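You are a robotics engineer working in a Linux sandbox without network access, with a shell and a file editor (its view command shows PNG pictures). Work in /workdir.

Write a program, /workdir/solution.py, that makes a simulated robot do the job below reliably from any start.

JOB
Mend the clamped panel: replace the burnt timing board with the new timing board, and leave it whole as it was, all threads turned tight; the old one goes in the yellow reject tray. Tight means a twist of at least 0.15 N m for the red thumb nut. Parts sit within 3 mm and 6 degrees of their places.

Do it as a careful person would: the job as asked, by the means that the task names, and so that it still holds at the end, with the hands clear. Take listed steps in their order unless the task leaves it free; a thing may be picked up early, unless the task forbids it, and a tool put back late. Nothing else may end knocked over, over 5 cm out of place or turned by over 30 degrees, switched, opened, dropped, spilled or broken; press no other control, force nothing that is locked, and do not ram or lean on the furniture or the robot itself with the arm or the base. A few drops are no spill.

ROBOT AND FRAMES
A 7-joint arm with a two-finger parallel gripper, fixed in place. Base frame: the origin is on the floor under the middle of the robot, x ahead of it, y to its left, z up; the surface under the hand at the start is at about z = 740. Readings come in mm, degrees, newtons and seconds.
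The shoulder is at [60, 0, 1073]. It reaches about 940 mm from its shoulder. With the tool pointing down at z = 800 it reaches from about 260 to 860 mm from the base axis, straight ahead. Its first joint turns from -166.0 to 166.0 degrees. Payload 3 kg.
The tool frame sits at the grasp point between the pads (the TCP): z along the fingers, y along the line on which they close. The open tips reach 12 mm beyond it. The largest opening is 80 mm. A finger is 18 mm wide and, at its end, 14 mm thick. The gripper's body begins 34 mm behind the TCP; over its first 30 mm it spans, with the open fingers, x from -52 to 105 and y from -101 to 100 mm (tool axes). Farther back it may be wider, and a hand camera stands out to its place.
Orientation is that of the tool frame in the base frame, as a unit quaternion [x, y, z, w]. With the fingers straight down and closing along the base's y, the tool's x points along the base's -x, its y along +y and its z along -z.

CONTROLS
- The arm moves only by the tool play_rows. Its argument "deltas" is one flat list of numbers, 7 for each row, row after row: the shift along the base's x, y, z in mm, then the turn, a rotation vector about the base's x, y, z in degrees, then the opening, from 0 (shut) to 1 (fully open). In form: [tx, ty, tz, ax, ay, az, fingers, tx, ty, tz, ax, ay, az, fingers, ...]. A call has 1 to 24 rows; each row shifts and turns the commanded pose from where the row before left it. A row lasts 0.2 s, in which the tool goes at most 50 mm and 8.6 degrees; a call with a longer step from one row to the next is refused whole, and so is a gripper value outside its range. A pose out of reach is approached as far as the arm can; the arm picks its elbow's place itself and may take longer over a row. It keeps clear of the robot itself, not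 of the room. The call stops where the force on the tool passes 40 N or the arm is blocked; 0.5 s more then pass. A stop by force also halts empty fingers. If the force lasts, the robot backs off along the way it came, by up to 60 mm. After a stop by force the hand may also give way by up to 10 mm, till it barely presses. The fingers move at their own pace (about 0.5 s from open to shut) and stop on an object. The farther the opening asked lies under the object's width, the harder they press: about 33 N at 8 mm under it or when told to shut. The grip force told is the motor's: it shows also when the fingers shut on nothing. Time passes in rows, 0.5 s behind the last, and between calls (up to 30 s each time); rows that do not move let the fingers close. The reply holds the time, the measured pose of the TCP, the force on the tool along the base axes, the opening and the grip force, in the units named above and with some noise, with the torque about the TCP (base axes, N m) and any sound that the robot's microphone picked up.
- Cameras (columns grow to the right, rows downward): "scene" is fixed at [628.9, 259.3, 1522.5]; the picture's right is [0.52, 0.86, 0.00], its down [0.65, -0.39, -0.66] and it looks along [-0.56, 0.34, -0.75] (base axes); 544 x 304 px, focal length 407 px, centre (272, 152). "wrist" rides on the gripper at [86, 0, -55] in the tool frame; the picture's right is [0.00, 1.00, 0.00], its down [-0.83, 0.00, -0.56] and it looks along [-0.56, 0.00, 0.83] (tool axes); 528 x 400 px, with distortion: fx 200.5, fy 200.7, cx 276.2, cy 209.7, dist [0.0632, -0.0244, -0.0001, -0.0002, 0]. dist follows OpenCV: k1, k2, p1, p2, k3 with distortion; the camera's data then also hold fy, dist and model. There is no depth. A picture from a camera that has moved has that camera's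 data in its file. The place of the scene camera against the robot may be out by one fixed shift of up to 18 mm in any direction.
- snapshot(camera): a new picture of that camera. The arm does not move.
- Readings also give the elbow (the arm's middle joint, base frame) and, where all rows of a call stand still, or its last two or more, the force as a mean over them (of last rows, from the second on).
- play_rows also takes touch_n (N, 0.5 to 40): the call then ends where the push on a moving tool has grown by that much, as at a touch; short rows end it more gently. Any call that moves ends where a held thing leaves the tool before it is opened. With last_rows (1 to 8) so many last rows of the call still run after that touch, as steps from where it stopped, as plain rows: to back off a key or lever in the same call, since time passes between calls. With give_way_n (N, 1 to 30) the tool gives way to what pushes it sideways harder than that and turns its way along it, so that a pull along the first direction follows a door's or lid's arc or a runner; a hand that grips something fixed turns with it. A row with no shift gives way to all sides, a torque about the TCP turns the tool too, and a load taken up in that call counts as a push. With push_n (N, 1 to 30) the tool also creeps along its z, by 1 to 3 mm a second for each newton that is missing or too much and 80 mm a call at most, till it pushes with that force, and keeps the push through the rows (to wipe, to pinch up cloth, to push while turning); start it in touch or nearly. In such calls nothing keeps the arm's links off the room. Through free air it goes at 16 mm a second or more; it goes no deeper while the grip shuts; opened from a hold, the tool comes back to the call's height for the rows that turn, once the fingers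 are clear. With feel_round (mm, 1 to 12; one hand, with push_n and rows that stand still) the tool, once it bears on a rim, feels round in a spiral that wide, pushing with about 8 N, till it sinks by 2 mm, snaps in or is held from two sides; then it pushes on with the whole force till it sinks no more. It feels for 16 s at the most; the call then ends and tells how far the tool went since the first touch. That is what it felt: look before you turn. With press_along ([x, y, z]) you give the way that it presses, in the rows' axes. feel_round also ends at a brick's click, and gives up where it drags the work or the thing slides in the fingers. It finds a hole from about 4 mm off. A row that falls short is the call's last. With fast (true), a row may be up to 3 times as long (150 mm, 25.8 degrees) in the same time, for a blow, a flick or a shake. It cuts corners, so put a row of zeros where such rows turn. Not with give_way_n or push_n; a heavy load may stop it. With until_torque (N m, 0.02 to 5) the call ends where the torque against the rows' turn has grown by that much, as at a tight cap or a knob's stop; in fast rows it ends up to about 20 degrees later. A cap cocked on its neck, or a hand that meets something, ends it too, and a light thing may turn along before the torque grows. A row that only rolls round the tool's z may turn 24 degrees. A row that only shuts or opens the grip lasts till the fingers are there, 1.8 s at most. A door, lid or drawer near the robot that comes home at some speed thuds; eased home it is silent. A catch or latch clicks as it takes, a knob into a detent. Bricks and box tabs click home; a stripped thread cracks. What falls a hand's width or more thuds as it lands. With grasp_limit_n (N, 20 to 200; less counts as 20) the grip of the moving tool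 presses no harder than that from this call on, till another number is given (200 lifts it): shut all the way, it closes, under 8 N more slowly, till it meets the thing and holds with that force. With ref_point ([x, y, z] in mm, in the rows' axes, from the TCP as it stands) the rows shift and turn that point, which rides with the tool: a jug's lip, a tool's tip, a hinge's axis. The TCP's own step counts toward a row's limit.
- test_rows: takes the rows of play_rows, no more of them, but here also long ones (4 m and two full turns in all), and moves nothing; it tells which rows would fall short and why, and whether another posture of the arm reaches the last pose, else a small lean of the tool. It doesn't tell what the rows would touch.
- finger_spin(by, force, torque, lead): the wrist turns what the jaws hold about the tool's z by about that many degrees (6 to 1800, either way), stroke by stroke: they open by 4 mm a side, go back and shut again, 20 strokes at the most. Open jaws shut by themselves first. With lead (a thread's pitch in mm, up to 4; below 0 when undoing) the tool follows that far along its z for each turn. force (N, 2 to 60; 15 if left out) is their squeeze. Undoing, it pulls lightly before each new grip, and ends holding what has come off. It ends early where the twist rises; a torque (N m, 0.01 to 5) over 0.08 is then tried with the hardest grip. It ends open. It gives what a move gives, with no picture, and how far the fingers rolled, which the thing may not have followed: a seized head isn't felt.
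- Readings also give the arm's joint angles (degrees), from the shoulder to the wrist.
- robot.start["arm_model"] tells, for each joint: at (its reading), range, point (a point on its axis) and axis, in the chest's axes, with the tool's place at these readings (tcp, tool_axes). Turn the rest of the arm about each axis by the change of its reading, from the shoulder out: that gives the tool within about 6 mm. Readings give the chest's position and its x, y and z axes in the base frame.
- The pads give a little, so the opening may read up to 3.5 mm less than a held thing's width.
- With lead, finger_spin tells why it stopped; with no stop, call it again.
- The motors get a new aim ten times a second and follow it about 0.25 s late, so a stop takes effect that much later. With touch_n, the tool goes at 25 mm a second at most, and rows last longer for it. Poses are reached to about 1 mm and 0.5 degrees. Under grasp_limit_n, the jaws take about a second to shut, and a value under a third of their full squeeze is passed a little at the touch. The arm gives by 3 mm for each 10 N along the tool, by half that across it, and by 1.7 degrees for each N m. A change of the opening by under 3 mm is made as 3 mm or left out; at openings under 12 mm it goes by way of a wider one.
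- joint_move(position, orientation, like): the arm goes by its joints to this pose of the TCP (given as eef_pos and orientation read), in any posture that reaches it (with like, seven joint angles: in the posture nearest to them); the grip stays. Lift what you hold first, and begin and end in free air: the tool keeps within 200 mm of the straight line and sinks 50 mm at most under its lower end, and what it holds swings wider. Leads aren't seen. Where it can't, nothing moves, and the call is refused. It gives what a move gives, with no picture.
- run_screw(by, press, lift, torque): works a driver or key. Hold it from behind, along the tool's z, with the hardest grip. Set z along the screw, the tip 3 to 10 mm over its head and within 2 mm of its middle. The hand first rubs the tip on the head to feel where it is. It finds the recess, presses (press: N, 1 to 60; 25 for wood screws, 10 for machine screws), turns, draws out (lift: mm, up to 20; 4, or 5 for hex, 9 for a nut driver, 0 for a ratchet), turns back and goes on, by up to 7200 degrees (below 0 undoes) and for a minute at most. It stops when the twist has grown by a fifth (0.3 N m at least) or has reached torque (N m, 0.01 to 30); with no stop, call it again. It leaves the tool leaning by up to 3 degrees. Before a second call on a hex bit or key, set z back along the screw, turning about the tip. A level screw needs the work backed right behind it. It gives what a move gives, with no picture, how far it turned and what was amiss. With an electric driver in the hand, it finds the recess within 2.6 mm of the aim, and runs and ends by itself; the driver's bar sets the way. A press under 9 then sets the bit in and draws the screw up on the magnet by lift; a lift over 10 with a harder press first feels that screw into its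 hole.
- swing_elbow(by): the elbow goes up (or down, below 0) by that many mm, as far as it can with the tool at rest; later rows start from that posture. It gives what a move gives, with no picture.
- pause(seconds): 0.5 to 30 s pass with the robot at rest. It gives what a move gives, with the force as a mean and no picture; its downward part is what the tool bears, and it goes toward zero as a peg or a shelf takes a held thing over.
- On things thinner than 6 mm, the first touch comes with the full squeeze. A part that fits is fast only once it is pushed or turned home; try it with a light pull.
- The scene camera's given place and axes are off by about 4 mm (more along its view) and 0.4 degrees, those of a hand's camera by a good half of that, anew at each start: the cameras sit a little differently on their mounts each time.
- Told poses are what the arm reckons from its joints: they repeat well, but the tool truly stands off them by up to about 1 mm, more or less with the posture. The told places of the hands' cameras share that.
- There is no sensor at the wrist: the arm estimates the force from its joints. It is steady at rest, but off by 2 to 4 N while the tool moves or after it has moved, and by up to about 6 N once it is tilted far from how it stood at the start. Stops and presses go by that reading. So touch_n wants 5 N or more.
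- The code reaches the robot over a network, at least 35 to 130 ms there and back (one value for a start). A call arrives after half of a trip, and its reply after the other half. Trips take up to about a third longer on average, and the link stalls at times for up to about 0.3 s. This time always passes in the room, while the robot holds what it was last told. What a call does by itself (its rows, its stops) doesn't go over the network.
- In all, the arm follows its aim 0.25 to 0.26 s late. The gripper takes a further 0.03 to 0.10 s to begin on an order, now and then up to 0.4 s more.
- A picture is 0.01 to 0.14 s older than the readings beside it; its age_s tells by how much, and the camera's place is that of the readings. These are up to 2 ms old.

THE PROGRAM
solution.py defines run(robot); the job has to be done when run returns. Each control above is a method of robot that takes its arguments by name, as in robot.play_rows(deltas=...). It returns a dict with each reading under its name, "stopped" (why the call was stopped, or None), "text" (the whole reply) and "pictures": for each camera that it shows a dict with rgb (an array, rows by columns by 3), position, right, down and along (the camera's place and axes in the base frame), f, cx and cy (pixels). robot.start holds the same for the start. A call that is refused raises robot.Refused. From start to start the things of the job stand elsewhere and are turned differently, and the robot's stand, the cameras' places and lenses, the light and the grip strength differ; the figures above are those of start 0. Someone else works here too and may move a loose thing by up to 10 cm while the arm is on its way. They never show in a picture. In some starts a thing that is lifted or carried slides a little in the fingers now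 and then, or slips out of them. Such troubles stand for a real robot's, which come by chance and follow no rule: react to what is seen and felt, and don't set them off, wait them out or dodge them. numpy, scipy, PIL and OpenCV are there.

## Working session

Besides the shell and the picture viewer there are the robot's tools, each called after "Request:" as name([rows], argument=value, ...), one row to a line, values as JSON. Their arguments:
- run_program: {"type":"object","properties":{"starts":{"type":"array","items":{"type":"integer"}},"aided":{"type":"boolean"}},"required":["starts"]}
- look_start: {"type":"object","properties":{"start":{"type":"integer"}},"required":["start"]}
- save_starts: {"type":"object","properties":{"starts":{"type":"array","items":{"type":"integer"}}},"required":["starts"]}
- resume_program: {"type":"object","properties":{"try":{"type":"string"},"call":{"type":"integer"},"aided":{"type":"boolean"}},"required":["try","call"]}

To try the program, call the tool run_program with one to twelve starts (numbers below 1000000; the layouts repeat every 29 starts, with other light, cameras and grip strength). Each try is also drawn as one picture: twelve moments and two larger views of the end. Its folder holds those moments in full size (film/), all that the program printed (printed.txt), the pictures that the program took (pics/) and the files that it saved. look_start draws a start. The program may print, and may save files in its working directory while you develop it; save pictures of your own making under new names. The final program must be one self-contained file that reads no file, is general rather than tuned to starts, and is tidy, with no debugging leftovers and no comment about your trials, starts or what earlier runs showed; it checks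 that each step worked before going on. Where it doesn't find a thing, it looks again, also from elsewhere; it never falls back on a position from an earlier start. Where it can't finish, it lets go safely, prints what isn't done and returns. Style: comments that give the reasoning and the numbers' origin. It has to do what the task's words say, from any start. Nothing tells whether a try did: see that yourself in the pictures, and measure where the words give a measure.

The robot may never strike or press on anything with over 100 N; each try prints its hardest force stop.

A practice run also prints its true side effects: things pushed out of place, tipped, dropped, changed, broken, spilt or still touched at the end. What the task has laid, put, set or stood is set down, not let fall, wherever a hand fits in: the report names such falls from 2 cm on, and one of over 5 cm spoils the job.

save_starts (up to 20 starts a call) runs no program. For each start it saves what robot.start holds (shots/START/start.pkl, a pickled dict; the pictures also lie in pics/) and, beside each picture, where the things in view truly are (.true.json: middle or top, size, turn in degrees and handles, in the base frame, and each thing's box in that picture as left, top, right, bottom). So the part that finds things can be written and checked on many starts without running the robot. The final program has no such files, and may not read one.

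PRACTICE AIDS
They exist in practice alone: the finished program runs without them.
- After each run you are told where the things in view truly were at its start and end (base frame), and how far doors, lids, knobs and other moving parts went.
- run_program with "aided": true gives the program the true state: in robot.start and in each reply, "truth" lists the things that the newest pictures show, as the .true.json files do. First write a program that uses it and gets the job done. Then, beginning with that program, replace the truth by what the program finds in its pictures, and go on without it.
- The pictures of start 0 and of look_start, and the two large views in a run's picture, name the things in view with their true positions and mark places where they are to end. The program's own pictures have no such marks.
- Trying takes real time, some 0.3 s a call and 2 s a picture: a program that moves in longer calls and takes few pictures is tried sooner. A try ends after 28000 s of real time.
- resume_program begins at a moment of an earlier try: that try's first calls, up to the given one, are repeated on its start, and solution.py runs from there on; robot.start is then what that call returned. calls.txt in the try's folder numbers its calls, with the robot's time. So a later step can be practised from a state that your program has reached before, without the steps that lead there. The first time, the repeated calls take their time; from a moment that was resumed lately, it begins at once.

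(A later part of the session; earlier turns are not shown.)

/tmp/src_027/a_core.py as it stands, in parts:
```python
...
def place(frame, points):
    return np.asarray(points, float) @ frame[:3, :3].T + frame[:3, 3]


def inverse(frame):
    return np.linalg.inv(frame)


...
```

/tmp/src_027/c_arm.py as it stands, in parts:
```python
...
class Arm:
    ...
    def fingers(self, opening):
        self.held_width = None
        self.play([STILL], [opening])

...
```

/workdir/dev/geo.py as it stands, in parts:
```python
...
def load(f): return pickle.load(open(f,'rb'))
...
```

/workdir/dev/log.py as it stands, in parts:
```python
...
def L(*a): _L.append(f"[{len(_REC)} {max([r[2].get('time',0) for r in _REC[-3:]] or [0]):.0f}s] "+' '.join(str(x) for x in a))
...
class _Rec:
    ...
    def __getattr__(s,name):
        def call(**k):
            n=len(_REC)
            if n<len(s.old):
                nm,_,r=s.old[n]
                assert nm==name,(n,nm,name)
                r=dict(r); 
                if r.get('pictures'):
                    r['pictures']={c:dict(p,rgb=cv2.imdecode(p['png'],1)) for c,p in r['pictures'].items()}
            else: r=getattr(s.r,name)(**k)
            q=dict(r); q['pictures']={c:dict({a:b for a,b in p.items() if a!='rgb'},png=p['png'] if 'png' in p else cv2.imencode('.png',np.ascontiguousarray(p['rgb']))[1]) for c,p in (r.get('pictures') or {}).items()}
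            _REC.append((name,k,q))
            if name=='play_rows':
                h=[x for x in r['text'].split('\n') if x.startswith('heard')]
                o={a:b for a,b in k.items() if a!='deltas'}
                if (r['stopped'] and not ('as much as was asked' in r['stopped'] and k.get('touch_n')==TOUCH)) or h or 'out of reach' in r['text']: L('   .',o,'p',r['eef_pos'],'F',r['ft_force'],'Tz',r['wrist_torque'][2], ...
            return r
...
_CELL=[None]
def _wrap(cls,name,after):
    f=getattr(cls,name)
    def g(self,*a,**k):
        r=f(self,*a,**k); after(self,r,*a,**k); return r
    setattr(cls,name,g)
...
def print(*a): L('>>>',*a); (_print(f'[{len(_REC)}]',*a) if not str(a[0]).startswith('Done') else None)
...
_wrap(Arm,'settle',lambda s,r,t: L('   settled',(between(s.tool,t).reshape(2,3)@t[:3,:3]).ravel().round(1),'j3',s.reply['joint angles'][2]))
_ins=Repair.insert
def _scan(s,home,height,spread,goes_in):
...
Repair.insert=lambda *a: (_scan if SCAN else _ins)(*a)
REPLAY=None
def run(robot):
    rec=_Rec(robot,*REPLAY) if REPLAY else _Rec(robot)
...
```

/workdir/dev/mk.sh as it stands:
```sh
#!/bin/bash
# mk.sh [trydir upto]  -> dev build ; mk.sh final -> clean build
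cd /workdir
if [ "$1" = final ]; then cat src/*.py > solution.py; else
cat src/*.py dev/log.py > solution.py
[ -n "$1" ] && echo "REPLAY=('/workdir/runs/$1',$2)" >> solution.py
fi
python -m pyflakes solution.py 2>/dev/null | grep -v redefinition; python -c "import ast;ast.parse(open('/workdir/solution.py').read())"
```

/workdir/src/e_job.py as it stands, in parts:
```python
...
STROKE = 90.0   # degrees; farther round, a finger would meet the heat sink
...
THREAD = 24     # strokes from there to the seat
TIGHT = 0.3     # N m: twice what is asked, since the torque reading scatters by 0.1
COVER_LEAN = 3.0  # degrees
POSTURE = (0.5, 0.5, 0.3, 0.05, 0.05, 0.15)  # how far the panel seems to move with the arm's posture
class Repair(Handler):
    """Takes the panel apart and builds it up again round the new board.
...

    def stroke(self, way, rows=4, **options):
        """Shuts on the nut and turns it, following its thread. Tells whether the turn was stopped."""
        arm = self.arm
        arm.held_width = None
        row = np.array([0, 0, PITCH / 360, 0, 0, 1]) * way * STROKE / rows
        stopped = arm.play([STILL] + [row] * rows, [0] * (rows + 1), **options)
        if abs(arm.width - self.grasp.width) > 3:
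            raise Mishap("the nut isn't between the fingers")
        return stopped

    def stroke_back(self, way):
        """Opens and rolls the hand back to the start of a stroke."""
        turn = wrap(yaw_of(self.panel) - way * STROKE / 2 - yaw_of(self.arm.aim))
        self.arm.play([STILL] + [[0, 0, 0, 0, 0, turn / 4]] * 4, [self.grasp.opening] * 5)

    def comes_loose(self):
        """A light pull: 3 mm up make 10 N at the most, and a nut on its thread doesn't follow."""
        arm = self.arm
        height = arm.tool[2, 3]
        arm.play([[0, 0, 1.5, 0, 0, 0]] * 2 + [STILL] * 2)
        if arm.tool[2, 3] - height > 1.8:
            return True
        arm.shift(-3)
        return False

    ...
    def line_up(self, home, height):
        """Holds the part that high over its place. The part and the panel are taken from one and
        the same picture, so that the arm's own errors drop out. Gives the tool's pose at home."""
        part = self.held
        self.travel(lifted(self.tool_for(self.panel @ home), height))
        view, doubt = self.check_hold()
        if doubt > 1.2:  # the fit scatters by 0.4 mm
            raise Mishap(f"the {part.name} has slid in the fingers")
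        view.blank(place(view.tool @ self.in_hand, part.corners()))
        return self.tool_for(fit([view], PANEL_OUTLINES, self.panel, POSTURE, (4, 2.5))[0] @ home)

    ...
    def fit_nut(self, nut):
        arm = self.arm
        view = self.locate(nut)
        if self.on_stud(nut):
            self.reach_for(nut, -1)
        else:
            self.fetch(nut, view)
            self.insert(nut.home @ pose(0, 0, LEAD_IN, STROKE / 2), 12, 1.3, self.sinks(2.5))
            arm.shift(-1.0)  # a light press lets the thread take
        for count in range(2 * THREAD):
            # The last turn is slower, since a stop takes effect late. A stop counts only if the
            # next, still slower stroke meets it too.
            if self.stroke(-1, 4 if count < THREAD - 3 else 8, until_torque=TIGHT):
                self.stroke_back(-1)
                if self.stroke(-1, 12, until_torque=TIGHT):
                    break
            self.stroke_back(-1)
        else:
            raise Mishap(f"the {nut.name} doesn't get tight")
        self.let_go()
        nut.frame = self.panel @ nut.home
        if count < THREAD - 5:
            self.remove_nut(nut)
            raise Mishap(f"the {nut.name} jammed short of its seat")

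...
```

```bash
cd /workdir && cat > dev/exp_head.py <<'EOF'
import numpy as np
from scipy.spatial.transform import Rotation as Ro
def yaw(r): m=Ro.from_quat(r['orientation']).as_matrix(); return np.degrees(np.arctan2(m[1,0],m[0,0]))
O=34/80
def run(robot):
    S=[robot.start]
    def rows(R,**k):
        r=robot.play_rows(deltas=np.ravel(R).astype(float).tolist(),**k); S[0]=r
        if 'heard' in r['text']: print('!!',[l for l in r['text'].split('\n') if 'heard' in l])
        return r
    def nut():
        t=robot.snapshot(camera='wrist')['truth']; p=S[0]['eef_pos']
        t=min([x for x in t if 'nut' in x['name']],key=lambda x:np.linalg.norm(np.subtract(x['centre'],p))); return t['yaw']
    def turn(a,w,n=1,still=0,**k): return rows([[0,0,0,0,0,0,w]]+[[0,0,0,0,0,a/n,w]]*n+[[0,0,0,0,0,0,w]]*still,**k)
    def back(y0=45): return turn(y0-yaw(S[0]),O,5)
    def tz(w,n=8):
        v=[rows([[0,0,0,0,0,0,w]])['wrist_torque'][2] for _ in range(n)]; return '%.2f±%.2f'%(np.mean(v),np.std(v))
EOF
cat dev/exp_head.py - > solution.py <<'EOF'
    print('rest',tz(O,12)); print([robot.pause(seconds=2)['wrist_torque'][2] for _ in range(6)])
    turn(-45,0,4); print('free',nut(),tz(0),'open',tz(O)); back()
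    for i in range(5):
        r=turn(-90 if i else -50,0,8); print('stroke',i,'tool %.0f'%yaw(r),'nut',nut(),r['wrist_torque'][2],tz(0),'open',tz(O),r['stopped']); back()
    for th in (0.3,0.4,0.5,0.6,0.8,0.3,0.4,0.5,0.6):
        r=turn(-90,0,8,until_torque=th); print('th',th,'turned %.0f'%(45-yaw(r)),bool(r['stopped']),nut()); back()
    r=robot.finger_spin(by=60,force=15,torque=0.2,lead=0.8); S[0]=r; print(r['text'][:300],'...',r['text'][-300:],yaw(r),nut())
EOF
```

```text
(no output)
```

Request:
resume_program(try="028_start39", call=414, aided=true)

```text
start 39: the program ran to its end; ended at 810 s after 161 calls; force stops 0; side effects: none; picture: runs/030_start39/film.png
truly, at the start (base frame, mm): new timing board middle [339.0, 569.0, 761.0], turned -14.0 degrees; shield cover middle [130.0, 691.0, 789.0], turned 0.0 degrees; red thumb nut middle [83.0, 713.0, 797.0], turned 0.0 degrees; red thumb nut middle [177.0, 713.0, 797.0], turned 0.0 degrees; yellow reject tray top [370.0, 733.0, 744.0], turned 180.0 degrees; board rest middle [339.0, 569.0, 749.0], turned -14.0 degrees
truly, at the end (base frame, mm): shield cover middle [130.0, 691.0, 789.0], turned 0.0 degrees; red thumb nut middle [83.0, 713.0, 797.0], turned -11.0 degrees; red thumb nut middle [93.0, 587.0, 747.0], turned -54.0 degrees; burnt timing board middle [369.0, 733.0, 747.0], turned 90.0 degrees; yellow reject tray top [370.0, 733.0, 744.0], turned 180.0 degrees; clear lens middle [-88.0, 768.0, 755.0], turned 180.0 degrees; clear lens middle [-132.0, 768.0, 755.0], turned 180.0 degrees; push rivet middle [-88.0, 858.0, 751.0], turned 180.0 degrees; corner guide middle [-88.0, 903.0, 760.0], turned 0.0 degrees; push rivet middle [-132.0, 858.0, 751.0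], turned 180.0 degrees; pink parts mat middle [-132.0, 858.0, 745.0], turned 0.0 degrees; clear lens middle [-176.0, 768.0, 755.0], turned 180.0 degrees; diffuser post middle [-132.0, 903.0, 760.0], turned 180.0 degrees; yellow reject tray middle [370.0, 733.0, 751.0], turned 0.0 degrees; corner guide middle [-88.0, 948.0, 760.0], turned 0.0 degrees; board rest middle [339.0, 569.0, 749.0], turned -14.0 degrees
rest -0.08±0.01
[-0.08, -0.09, -0.09, -0.1, -0.09, -0.1]
free 66.0 -0.21±0.02 open -0.19±0.01
stroke 0 tool -4 nut 18.0 0.27 0.01±0.08 open -0.06±0.01 None
stroke 1 tool -45 nut -7.0 0.12 -0.01±0.10 open -0.10±0.01 None
stroke 2 tool -45 nut -7.0 0.23 0.12±0.09 open 0.06±0.01 None
stroke 3 tool -45 nut -8.0 0.39 0.20±0.09 open 0.10±0.00 None
stroke 4 tool -45 nut -8.0 0.13 0.02±0.09 open -0.02±0.01 None
th 0.3 turned 34 True -9.0
th 0.4 turned 32 True -9.0
th 0.5 turned 35 True -9.0
th 0.6 turned 33 True -10.0
th 0.8 turned 90 False -10.0
th 0.3 turned 3 True -10.0
th 0.4 turned 9 True -10.0
th 0.5 turned 89 False -11.0
th 0.6 turned 84 True -11.0
time: 809.6
eef_pos: [85.1, 712.7, 804.4]
orientation: [0.996, 0.085, -0.005, 0.001]
ft_force: [-1.3, -0.3, -0.6]
mean force: [-1.36, -0.33, -0.61]
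wrist_torque: [0.03, -0.24, 0.09]
grip_width: 38.7
finger_force: 0.0
joint angles: [61.7, 55.5, 33.8, 83.5, -34.8, 52.0, -84.1]
elbow: [161.0, 285.2, 11 ... 
finger_force: 0.0
joint angles: [61.7, 55.5, 33.8, 83.5, -34.8, 52.0, -84.1]
elbow: [161.0, 285.2, 1195.1]
chest position: [-0.1, 0.0, 1073.1]
chest axes: [[1.0, 0.0, 0.0], [0.0, 1.0, 0.0], [0.0, 0.0, 1.0]]
fingers rolled: 49.0
strokes: 2
stopped: the twist at the wrist rose to the torque asked for 9.75542979688035 -11.0
```

```bash
cd /workdir && python - <<'EOF'
import glob,pickle,numpy as np
o=[]
for d in sorted(glob.glob('runs/02[78]_*')):
    R=pickle.load(open(d+'/rec.pkl','rb'))['rec']
    f=[r['finger_force'] for n,k,r in R if 'finger_force' in r and 22<r['grip_width']<26 and r['finger_force']>5]
    o.append('%s:%.0f'%(d[5:].replace('_start','/'),np.median(f)))
print(' '.join(o))
EOF
cat dev/exp_head.py - > solution.py <<'EOF'
    def twist(r): return r['wrist_torque'][2]-rows([[0,0,0,0,0,0,O]])['wrist_torque'][2]
    out=[]
    r=turn(-60,0,3); out.append('%.0f:%.2f'%(nut(),0)); twist(r); back()
    for i in range(14):
        r=turn(-6,0,1); t=twist(r); out.append('%.0f:%.2f'%(nut(),t))
    print(out); back()
    for n in (4,8,16):
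        out=[]
        for i in range(6):
            t=twist(turn(-90,0,n)); out.append('%.2f'%t); back()
        print(n,out,nut())
    for a,n in ((20,1),(20,2),(10,1)):
        out=[]
        for i in range(4):
            t=twist(turn(-a,0,n)); out.append('%.2f'%t)
        back(); print(a,n,out,nut())
    out=[]
    for i in range(14):
        r=turn(6,0,1); t=twist(r); out.append('%.0f:%.2f'%(nut(),t))
        if i==0: back(-45)
    print(out)
EOF
```

```text
027/11:27 027/12:45 027/15:36 027/16:38 027/17:28 027/19:36 027/29:28 027/31:40 027/32:33 027/35:30 027/42:27 027/8:34 028/11:27 028/15:36 028/16:38 028/30:31 028/32:33 028/33:42 028/34:33 028/36:35 028/38:37 028/39:29 028/42:27 028/43:41
```

Request:
resume_program(try="028_start39", call=414, aided=true)

```text
start 39: the program ran to its end; ended at 832 s after 177 calls; force stops 0; side effects: none; picture: runs/031_start39/film.png
truly, at the start (base frame, mm): new timing board middle [339.0, 569.0, 761.0], turned -14.0 degrees; shield cover middle [130.0, 691.0, 789.0], turned 0.0 degrees; red thumb nut middle [83.0, 713.0, 797.0], turned 0.0 degrees; red thumb nut middle [177.0, 713.0, 797.0], turned 0.0 degrees; yellow reject tray top [370.0, 733.0, 744.0], turned 180.0 degrees; board rest middle [339.0, 569.0, 749.0], turned -14.0 degrees
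truly, at the end (base frame, mm): shield cover middle [130.0, 691.0, 789.0], turned 0.0 degrees; red thumb nut middle [83.0, 713.0, 797.0], turned -9.0 degrees; red thumb nut middle [93.0, 587.0, 747.0], turned -54.0 degrees; burnt timing board middle [369.0, 733.0, 747.0], turned 90.0 degrees; yellow reject tray top [370.0, 733.0, 744.0], turned 180.0 degrees; clear lens middle [-88.0, 768.0, 755.0], turned 180.0 degrees; clear lens middle [-88.0, 813.0, 755.0], turned 180.0 degrees; clear lens middle [-132.0, 768.0, 755.0], turned 180.0 degrees; push rivet middle [-88.0, 858.0, 751.0], turned 180.0 degrees; clear lens middle [-132.0, 813.0, 755.0], turned 180.0 degrees; corner guide middle [-88.0, 903.0, 760.0], turned 0.0 degrees; push rivet middle [-132.0, 858.0, 751.0], turned 180.0 degrees; pink parts mat middle [-132.0, 858.0, 745.0], turned 0.0 degrees; clear lens middle [-176.0, 768.0, 755.0], turned 180.0 degrees; clear lens middle [-176.0, 813.0, 755.0], turned 180.0 degrees; diffuser post middle [-132.0, 903.0, 760.0], turned 180.0 degrees
['52:0.00', '46:0.12', '40:0.04', '39:0.02', '39:-0.03', '37:0.12', '32:0.08', '26:0.14', '21:0.24', '15:0.20', '10:0.47', '5:0.51', '2:0.33', '2:0.30', '2:0.32']
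4 ['0.10', '0.31', '0.22', '0.11', '0.00', '-0.07'] -9.0
8 ['0.20', '0.34', '0.40', '0.08', '0.40', '0.34'] -13.0
16 ['0.42', '0.42', '0.30', '0.41', '0.44', '0.44'] -17.0
20 1 ['0.09', '0.13', '0.12', '-0.07'] -17.0
20 2 ['0.10', '0.17', '0.23', '-0.14'] -17.0
10 1 ['0.38', '0.22', '0.02', '0.18'] -18.0
['-17:-0.38', '-17:-0.42', '-16:-0.51', '-15:-0.42', '-15:-0.29', '-15:-0.25', '-15:-0.05', '-15:-0.12', '-15:0.07', '-15:-0.28', '-10:-0.44', '-10:-0.40', '-9:-0.31', '-9:-0.27']
```

```bash
cd /workdir && N=$(python - <<'EOF'
import pickle
R=pickle.load(open('/workdir/runs/027_start12/rec.pkl','rb'))['rec']
print(max(n+1 for n,r in enumerate(R) if r[1].get('until_torque')))
EOF
); echo $N
cat dev/exp_head.py - > solution.py <<'EOF'
    def twist(r): return r['wrist_torque'][2]-rows([[0,0,0,0,0,0,O]])['wrist_torque'][2]
    y0=yaw(S[0])+66; back(y0); print('as left',nut()); out=[]
    for i in range(8):
        t=twist(turn(-12,0,3)); out.append('%.0f:%.2f'%(nut(),t)); back(y0)
    print(out); out=[]
    for i in range(6):
        t=twist(turn(-90,0,16)); out.append('%.0f:%.2f'%(nut(),t)); back(y0)
    print(out); out=[]
    for i in range(8):
        t=twist(turn(-12,0,3)); out.append('%.0f:%.2f'%(nut(),t)); back(y0)
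    print(out)
EOF
```

```text
461
```

Request:
resume_program(try="027_start12", call=461, aided=true)

```text
start 12: the program ran to its end; ended at 838 s after 90 calls; force stops 0; side effects: none; picture: runs/032_start12/film.png
truly, at the start (base frame, mm): new timing board middle [250.0, 462.0, 761.0], turned -9.0 degrees; shield cover middle [80.0, 641.0, 789.0], turned 0.0 degrees; amber cable link middle [50.0, 623.0, 780.0], turned 0.0 degrees; amber cable link middle [110.0, 623.0, 780.0], turned 0.0 degrees; red thumb nut middle [33.0, 663.0, 797.0], turned 0.0 degrees; red thumb nut middle [127.0, 663.0, 797.0], turned 0.0 degrees; yellow reject tray top [320.0, 683.0, 744.0], turned 180.0 degrees; board rest middle [250.0, 462.0, 749.0], turned -9.0 degrees
truly, at the end (base frame, mm): shield cover middle [80.0, 641.0, 789.0], turned 0.0 degrees; amber cable link middle [50.0, 623.0, 780.0], turned 0.0 degrees; amber cable link middle [110.0, 623.0, 780.0], turned 0.0 degrees; red thumb nut middle [33.0, 663.0, 797.0], turned 88.0 degrees; red thumb nut middle [127.0, 663.0, 797.0], turned 10.0 degrees; burnt timing board middle [318.0, 682.0, 747.0], turned 88.0 degrees; yellow reject tray top [320.0, 683.0, 744.0], turned 180.0 degrees; yellow reject tray middle [320.0, 683.0, 751.0], turned 0.0 degrees; timing board leaflet middle [225.0, 893.0, 873.0], turned -2.0 degrees; board rest middle [250.0, 462.0, 749.0], turned -9.0 degrees; clear lens middle [-138.0, 718.0, 755.0], turned 180.0 degrees; clear lens middle [-138.0, 763.0, 755.0], turned 180.0 degrees; push rivet middle [-138.0, 808.0, 751.0], turned 180.0 degrees; clear lens middle [-182.0, 718.0, 755.0], turned 180.0 degrees; clear lens middle [-182.0, 763.0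, 755.0], turned 180.0 degrees; corner guide middle [-138.0, 853.0, 760.0], turned 0.0 degrees
truly, parts that move: small brown carton left bottom flap turns from 90 (shut) to 0 (open) degrees: 0 at the start, 0 to 0 on the way, 0 at the end; small brown carton left wall turns from 90 (shut) to 0 (open) degrees: 2 at the start, 2 to 2 on the way, 2 at the end; small brown carton left top flap turns from 90 (shut) to 0 (open) degrees: 0 at the start, 0 to 0 on the way, 0 at the end; small brown carton front bottom flap turns from 90 (shut) to 0 (open) degrees: 0 at the start, 0 to 0 on the way, 0 at the end; small brown carton front top flap turns from 90 (shut) to 0 (open) degrees: 0 at the start, 0 to 0 on the way, 0 at the end
as left 47.0
['47:0.09', '47:-0.07', '46:0.14', '46:0.09', '46:0.10', '46:0.02', '46:0.06', '45:0.02']
['14:0.09', '13:0.14', '12:-0.02', '11:-0.01', '10:0.08', '10:0.02']
['10:0.04', '10:0.07', '10:0.18', '10:0.01', '10:-0.03', '10:0.20', '10:0.07', '10:0.17']
```

```bash
cd /workdir && cat dev/exp_head.py - > solution.py <<'EOF'
    def twist(r): return r['wrist_torque'][2]-rows([[0,0,0,0,0,0,O]])['wrist_torque'][2]
    y0=45; back(y0)
    def nudges(n,stop=9):
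        out=[]
        for i in range(n):
            t=twist(turn(-12,0,3)); out.append('%.0f:%.2f'%(nut(),t))
            if t>stop: break
        back(y0); return ' '.join(out)
    print('as left',nut(),nudges(7)); print(nudges(7))
    for undo in (90,75,60):
        back(-45); turn(90,0,8); back(-45); turn(undo-50,0,4); back(y0); print('undone',nut(),'|',nudges(7),'|',nudges(3))
    for undo in (90,80,70,60):
        back(-45); turn(90,0,8); back(-45); turn(undo,0,4); back(y0); print('undone',nut(),end=' ')
        for k in range(6):
            r=turn(-90,0,8,until_torque=0.3); print('stroke',bool(r['stopped']),nut(),end=' '); back(y0)
            if r['stopped']: print(nudges(6,0.25)); break
EOF
```

```text
(no output)
```

Request:
resume_program(try="027_start12", call=461, aided=true)

```text
start 12: the program ran to its end; ended at 988 s after 233 calls; force stops 0; side effects: none; picture: runs/033_start12/film.png
truly, at the start (base frame, mm): new timing board middle [250.0, 462.0, 761.0], turned -9.0 degrees; shield cover middle [80.0, 641.0, 789.0], turned 0.0 degrees; amber cable link middle [50.0, 623.0, 780.0], turned 0.0 degrees; amber cable link middle [110.0, 623.0, 780.0], turned 0.0 degrees; red thumb nut middle [33.0, 663.0, 797.0], turned 0.0 degrees; red thumb nut middle [127.0, 663.0, 797.0], turned 0.0 degrees; yellow reject tray top [320.0, 683.0, 744.0], turned 180.0 degrees; board rest middle [250.0, 462.0, 749.0], turned -9.0 degrees
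truly, at the end (base frame, mm): shield cover middle [80.0, 641.0, 789.0], turned 0.0 degrees; amber cable link middle [50.0, 623.0, 780.0], turned 0.0 degrees; amber cable link middle [110.0, 623.0, 780.0], turned 0.0 degrees; red thumb nut middle [33.0, 663.0, 797.0], turned 88.0 degrees; red thumb nut middle [127.0, 663.0, 797.0], turned 45.0 degrees; burnt timing board middle [318.0, 682.0, 747.0], turned 88.0 degrees; yellow reject tray top [320.0, 683.0, 744.0], turned 180.0 degrees; yellow reject tray middle [320.0, 683.0, 751.0], turned 0.0 degrees; timing board leaflet middle [225.0, 893.0, 873.0], turned -2.0 degrees; board rest middle [250.0, 462.0, 749.0], turned -9.0 degrees; clear lens middle [-138.0, 718.0, 755.0], turned 180.0 degrees; clear lens middle [-138.0, 763.0, 755.0], turned 180.0 degrees; push rivet middle [-138.0, 808.0, 751.0], turned 180.0 degrees; clear lens middle [-182.0, 718.0, 755.0], turned 180.0 degrees; clear lens middle [-182.0, 763.0, 755.0], turned 180.0 degrees; corner guide middle [-138.0, 853.0, 760.0], turned 0.0 degrees
as left 47.0 47:-0.01 45:0.26 35:0.54 24:0.79 17:0.52 16:0.25 16:0.17
15:0.57 14:0.44 14:0.27 14:-0.10 14:0.58 13:0.38 13:0.14
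undone 105.0 | 99:0.00 87:0.03 75:0.18 64:0.30 53:0.16 42:0.33 31:0.47 | 28:0.52 27:0.19 27:-0.16
undone 136.0 | 124:0.00 112:-0.02 100:0.06 88:0.04 76:0.08 65:0.11 56:0.21 | 55:0.25 45:0.31 34:0.56
undone 122.0 | 110:0.08 98:0.01 86:0.04 74:0.13 62:0.14 50:0.18 39:0.25 | 39:0.19 39:-0.09 34:0.39
undone -158.0 stroke False 112.0 stroke True 58.0 56:0.32
undone -133.0 stroke False 137.0 stroke True 62.0 56:0.25 45:0.31
undone -177.0 stroke False 93.0 stroke True 54.0 54:0.15 45:0.44
undone 173.0 stroke False 82.0 stroke True 56.0 55:0.23 45:0.28
```

```bash
cd /workdir && python - <<'EOF'
def sub(f,a,b,n=1):
    s=open(f).read(); assert s.count(a)>=1,(f,a); open(f,'w').write(s.replace(a,b) if n==0 else s.replace(a,b,n))
e='src/e_job.py'
sub(e,'''TIGHT = 0.3     # N m: twice what is asked, since the torque reading scatters by 0.1
''','''TIGHT = 0.25    # N m: the 0.15 that are asked, and 0.1 for the scatter of the measure
''')
sub(e,'''    def stroke(self, way, rows=4, **options):''','''    def stroke(self, way, rows=4, angle=STROKE, **options):''')
sub(e,'* way * STROKE / rows','* way * angle / rows')
sub(e,'''    def comes_loose(self):''','''    def is_tight(self):
        """Turns the nut on bit by bit, and measures the twist that it bears after each bit.

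        The torque reading has an offset that changes with every move of the arm, so it is read
        once more with the fingers open. The bits cover more than one of the rim's flats (45
        degrees), since the pads pass on little twist just after they have slipped over a corner.
        """
        arm = self.arm
        for _ in range(6):
            self.stroke(-1, 3, 12)
            gripping = arm.reply["wrist_torque"][2]
            arm.fingers(self.grasp.opening)
            if gripping - arm.reply["wrist_torque"][2] >= TIGHT:
                return True
        return False

    def comes_loose(self):''')
sub(e,'''            # The last turn is slower, since a stop takes effect late. A stop counts only if the
            # next, still slower stroke meets it too.
            if self.stroke(-1, 4 if count < THREAD - 3 else 8, until_torque=TIGHT):
                self.stroke_back(-1)
                if self.stroke(-1, 12, until_torque=TIGHT):
                    break
''','''            # The last turn is slower, since a stop takes effect late. The reading's wander alone
            # can end a stroke, so a stop is only the sign to measure.
            if self.stroke(-1, 4 if count < THREAD - 3 else 8, until_torque=TIGHT + 0.05):
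                self.stroke_back(-1)
                if self.is_tight():
                    break
''')
sub(e,'''        if doubt > 1.2:  # the fit scatters by 0.4 mm''','''        if doubt > 2:  # the fit changes by up to 1.8 mm with what lies behind the part''')
sub('dev/log.py','_ins=Repair.insert','''_wrap(Repair,'is_tight',lambda s,r: L('tight?',r,['%.2f'%(a[2]['wrist_torque'][2]-b[2]['wrist_torque'][2]) for a,b in zip(_REC[-12:],_REC[-11:]) if len(a[1].get('deltas',[]))==28 and len(b[1].get('deltas',[]))==7]))
_ins=Repair.insert''')
EOF
dev/mk.sh; for t in $(grep -l "slipped out" runs/0*/log.txt | cut -d/ -f2); do echo "== $t"; W=200 dev/lg $t | grep -B3 -A3 "slipped out" | grep -v "settled\|Done"; done 2>&1 | cut -c1-200 | head -70
```

```text
== 014_start0
[164 277s] lower to 803.3 reached 802.6 xy [81. 599.] F [0.8 -1.7 -0.9]
[166 0s] holds shield cover w 29.7 in_hand [-13.34 -0.4 29.49] sight [-13.34 -0.4 29.49] | est-true [1.36 -1.32 0.4 ] true yaw 0.0 tilt 3
[167 280s] . {'touch_n': 14} p [81.1, 598.4, 835.4] F [-0.2, -2.5, -0.7] Tz -0.03 w 0.0  9: the held thing left the tool;  
[167 280s] >>> take off the shield cover: it slipped out of the fingers; trying again
[170 0s] spots shield cover [[-76.0, -150.0], [-66.0, -184.0]]
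[172 0s] located shield cover [-0.08 0.21 32.9 -0.12 1.66] | est-true [0.89 -1.16 0.27] true yaw 0.0 tilt 3
[176 290s] lower to 803.8 reached 803.8 xy [81.1 599.1] F [0.1 -0.4 0.1]
--
[222 357s] lower to 781.9 reached 785.0 xy [110.9 584.3] F [-0.1 -0.4 1.3]
[225 0s] holds burnt timing board w 30.8 in_hand [-28.83 29.57 13.36] sight [-28.83 29.57 13.36] | est-true [0.98 -0.7 -0.64] true yaw 0.0 tilt 0
[227 364s] . {} p [227.6, 617.5, 847.5] F [-0.3, -1.9, 0.1] Tz -0.02 w 0.0  11: the held thing left the tool;  
[227 364s] >>> lay the burnt board in the reject tray: it slipped out of the fingers; trying again
[238 0s] >>> Stopped: the burnt timing board wasn't found. Not done: lay the burnt board in the reject tray; fit the new timing board; plug in the left cable link; plug in the right cable link; put th
== 015_start1
[230 357s] feel short -0.0 p [563.8 179.2 766.6] F [-0.4 1.5 -1.1]
[232 359s] holds new timing board w 49.0 in_hand [-0.38 -10.36 8.04] sight [-0.38 -10.36 8.04] | est-true [0.52 -0.31 -0.17] true yaw -71.0 tilt 0
[234 363s] . {} p [493.2, 355.6, 806.2] F [-0.7, 2.2, -1.4] Tz 0.01 w 0.0  12: the held thing left the tool;  
[234 363s] >>> fit the new timing board: it slipped out of the fingers; trying again
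[239 370s] located new timing board [167.97 -65.47 11.83 -51.12 20.44] | est-true [0.51 0.38 0.81] true yaw -96.0 tilt 20
[243 376s] feel short -2.0 p [501.4 287.5 769.2] F [0.4 -0.8 0.4]
[246 378s] holds new timing board w 31.0 in_hand [-28.77 29.47 12.22] sight [-28.77 29.47 12.22] | est-true [0.25 -0.07 0.75] true yaw -97.0 tilt 21
== 016_start9
[343 551s] feel short -0.5 p [54.8 549.5 770.5] F [0.8, -0.9, 0.8]
[345 552s] holds shield cover g 0 w 29.7 in [-13.5 0.5 29.9] sight [-13.5 0.5 29.9 -90.2 2.3] TRUE in hand [9.1 1.6 15.5] yaw 91 tilt 3
[346 554s] . {'touch_n': 14} p [54.7, 549.3, 800.9] F [0.2, -0.6, 0.4] Tz 0.0 w 0.0  9: the held thing left the tool;  
[346 554s] >>> While trying to put the shield cover on: it slipped out of the fingers.
[351 560s] located shield cover [-73.02 -148. -0.27 -1.76 4.18] | est-true [0.58 -0.27 -0.47] true yaw -2.0 tilt 3
[353 561s] located shield cover [-73.39 -147.83 -0.2 -1.6 5.11] | est-true [0.33 -0.34 -0.79] true yaw -2.0 tilt 3
[358 567s] feel short 0.4 p [56.7 550.8 771.4] F [0.2, -0.3, 2.3]
== 017_start1
[584 794s] feel short 1.6 p [421.6 516.1 812. ] F [-1.9, 1.6, -3.3]
[590 799s] . {} p [428.8, 516.0, 829.6] F [2.1, 0.5, -2.2] Tz 0.07 w 0.0  1: the held thing left the tool;  
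[590 799s] >>> While trying to tighten the left thumb nut: it slipped out of the fingers.
[595 808s] located left thumb nut [-46.67 0.62 54.15 0.11 1.47] | est-true [0.83 -0.11 -0.78] true yaw 68.0 tilt 0
[597 810s] located left thumb nut [-46.75 0.11 54.78 0.27 2.31] | est-true [0.52 -0.3 -0.15] true yaw 68.0 tilt 0
== 027_start17
[256 387s] lined up; tool home [30.02 652.84 780.54 -0.07 0.4 ]
[262 393s] . {'touch_n': 7.0} p [29.6, 653.1, 802.7] F [-1.4, 0.0, -0.6] Tz 0.04 w 38.9  5: the held thing left the tool;  
[263 395s] >>> While trying to fit the new timing board: it slipped out of the fingers.
[268 402s] located new timing board [0.39 0.4 32.01 -0.01 3.18] | est-true [0.51 0.25 -0.35] true yaw 0.0 tilt 0
[270 403s] located new timing board [0.26 0.62 32.35 0.02 3.5 ] | est-true [0.38 0.46 -0.06] true yaw 0.0 tilt 0
== 027_start8
[308 488s] feel short -0.3 p [-43.6 499.7 771.1] F [0.8, 0.0, -0.3]
[310 489s] holds shield cover g 0 w 29.6 in [-12.8 0. 30.2] sight [-12.8 0. 30.2 -89.9 1.9] TRUE in hand [9.8 -0.2 16.2] yaw 90 tilt 3
[311 492s] . {'touch_n': 14} p [-43.3, 499.8, 808.3] F [0.7, 0.3, -0.5] Tz 0.03 w 0.0  10: the held thing left the tool;  
[311 492s] >>> While trying to put the shield cover on: it slipped out of the fingers.
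[316 497s] located shield cover [-72.07 -152.23 0.58 1.67 2.5 ] | est-true [-0.03 0. 0.77] true yaw 2.0 tilt 3
[318 498s] located shield cover [-72.22 -152.33 0.45 1.65 2.38] | est-true [-0.17 -0.07 0.68] true yaw 2.0 tilt 3
== 028_start39
[324 483s] feel short 0.2 p [56.3 528.7 771.8] F [-1.2, 0.2, 1.5]
[326 485s] holds shield cover g 0 w 29.7 in [-13.3 0.1 30.5] sight [-13.3 0.1 30.5 -90.2 2.2] TRUE in hand [8.8 1.3 16.9] yaw 90 tilt 3
[328 490s] . {} p [104.3, 637.4, 833.6] F [-0.9, -0.5, -0.3] Tz -0.13 w 0.0  9: the held thing left the tool;  
[328 490s] >>> While trying to put the shield cover on: it slipped out of the fingers.
[333 497s] located shield cover [-48.65 -108.97 14.8 2.33 13.04] | est-true [0.77 -0.43 1. ] true yaw 2.0 tilt 15
[335 498s] located shield cover [-48.72 -108.8 14.91 2.37 13.5 ] | est-true [0.74 -0.33 0.92] true yaw 2.0 tilt 15
== 028_start43
[245 398s] feel short -0.2 p [452.1 546.9 767.1] F [1.3, -0.8, 2.2]
[247 400s] holds new timing board g 0 w 48.8 in [0.4 -10. 8.5] sight [0.4 -10. 8.5 0. 0.5] TRUE in hand [-0.1 -0.1 6.1] yaw 0 tilt 0
[249 404s] . {} p [293.2, 608.1, 806.8] F [0.4, -0.9, 0.1] Tz -0.02 w 0.0  11: the held thing left the tool;  
[249 404s] >>> While trying to fit the new timing board: it slipped out of the fingers.
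[254 412s] located new timing board [154.63 -70.51 17.77 -25.77 17.98] | est-true [0.97 -0.48 1. ] true yaw -26.0 tilt 18
[256 414s] located new timing board [154.8 -70.12 17.94 -25.88 17.7 ] | est-true [1.1 -0.08 1.16] true yaw -26.0 tilt 18
```

```bash
cd /workdir && python - <<'EOF'
s=open('dev/log.py').read()
s=s.replace("""            else: r=getattr(s.r,name)(**k)
""","""            else:
                k2=_inject(k) if name=='play_rows' else None
                r=getattr(s.r,name)(**(k2 or k))
                if k2: r=dict(r,stopped='injected drop')
""")
s=s.replace("REPLAY=None\n","""DROP={}
_D=dict(budget=None,rng=None,done=set(),step='')
def _arm_drop(s,r,p,g):
    if _D['rng'] is None: _D['rng']=np.random.default_rng(int(np.asarray(s.robot.start['pictures']['wrist']['rgb'],np.int64).sum()))
    key=(_D['step'],p.name); _D['budget']=None
    if key not in _D['done'] and _D['rng'].random()<DROP.get(p.name.split()[-1],0): _D['budget']=int(_D['rng'].integers(5,22))
    _D['done'].add(key)
_wrap(Handler,'close_on',_arm_drop)
_att=Repair.attempt
def _attempt(s,name,step): _D['step']=name; return _att(s,name,step)
Repair.attempt=_attempt
def _inject(k):
    j=_CELL[0]
    if _D['budget'] is None or not j or not j.held or not j.arm.held_width or k.get('touch_n',14)!=14: return None
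    R=np.array(k['deltas']).reshape(-1,7); b=_D['budget']
    if b>=len(R): _D['budget']-=len(R); return None
    _D['budget']=None; R=np.vstack([R,np.zeros((2,7))])[:min(b+2,20)]; R[-2:,6]=(j.arm.width+8)/80
    L('INJECT',j.held.name)
    return dict(deltas=np.vstack([R,np.zeros((4,7))]).ravel().tolist())
def _lost(s):
    for nm,k,r in _REC[::-1]:
        if nm=='snapshot':
            L('TRUTH',[(t['name'][-5:],place(inverse(s.panel),t['centre']).round().tolist(),t.get('tilt')) for t in r.get('truth') or [] if any(w in t['name'] for w in ('nut','link','cover','ing board')) and 'leaf' not in t['name'] and 'centre' in t]); return
_lgs=Repair.let_go_safely
def _lgs2(s): _lost(s); _lgs(s)
Repair.let_go_safely=_lgs2
REPLAY=None
""")
open('dev/log.py','w').write(s)
EOF
dev/mk.sh; echo "DROP=dict(nut=.5,link=.5,cover=.5,board=.5)" >> solution.py
cat > dev/sum <<'EOF'
#!/bin/bash
# sum RUN : mishaps and what followed
for d in /workdir/runs/$1_*; do echo "== $(basename $d)"; grep -v "      fit" $d/log.txt | awk '/>>> While|>>> Stopped|TRUTH|Traceback|Error/{print; w=1; next} w&&/located/{print; w=0}' | sed 's/  */ /g; s/\[ /[/g; s/While trying to //; s/ [0-9]*s\]/]/; s/>>> //; s/| est-true \[[^]]*\]//; s/\(\.[0-9]\)[0-9]*/\1/g; s/Not done.*//' | cut -c1-${W:-150}; done
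EOF
chmod +x dev/sum
```

```text
(no output)
```

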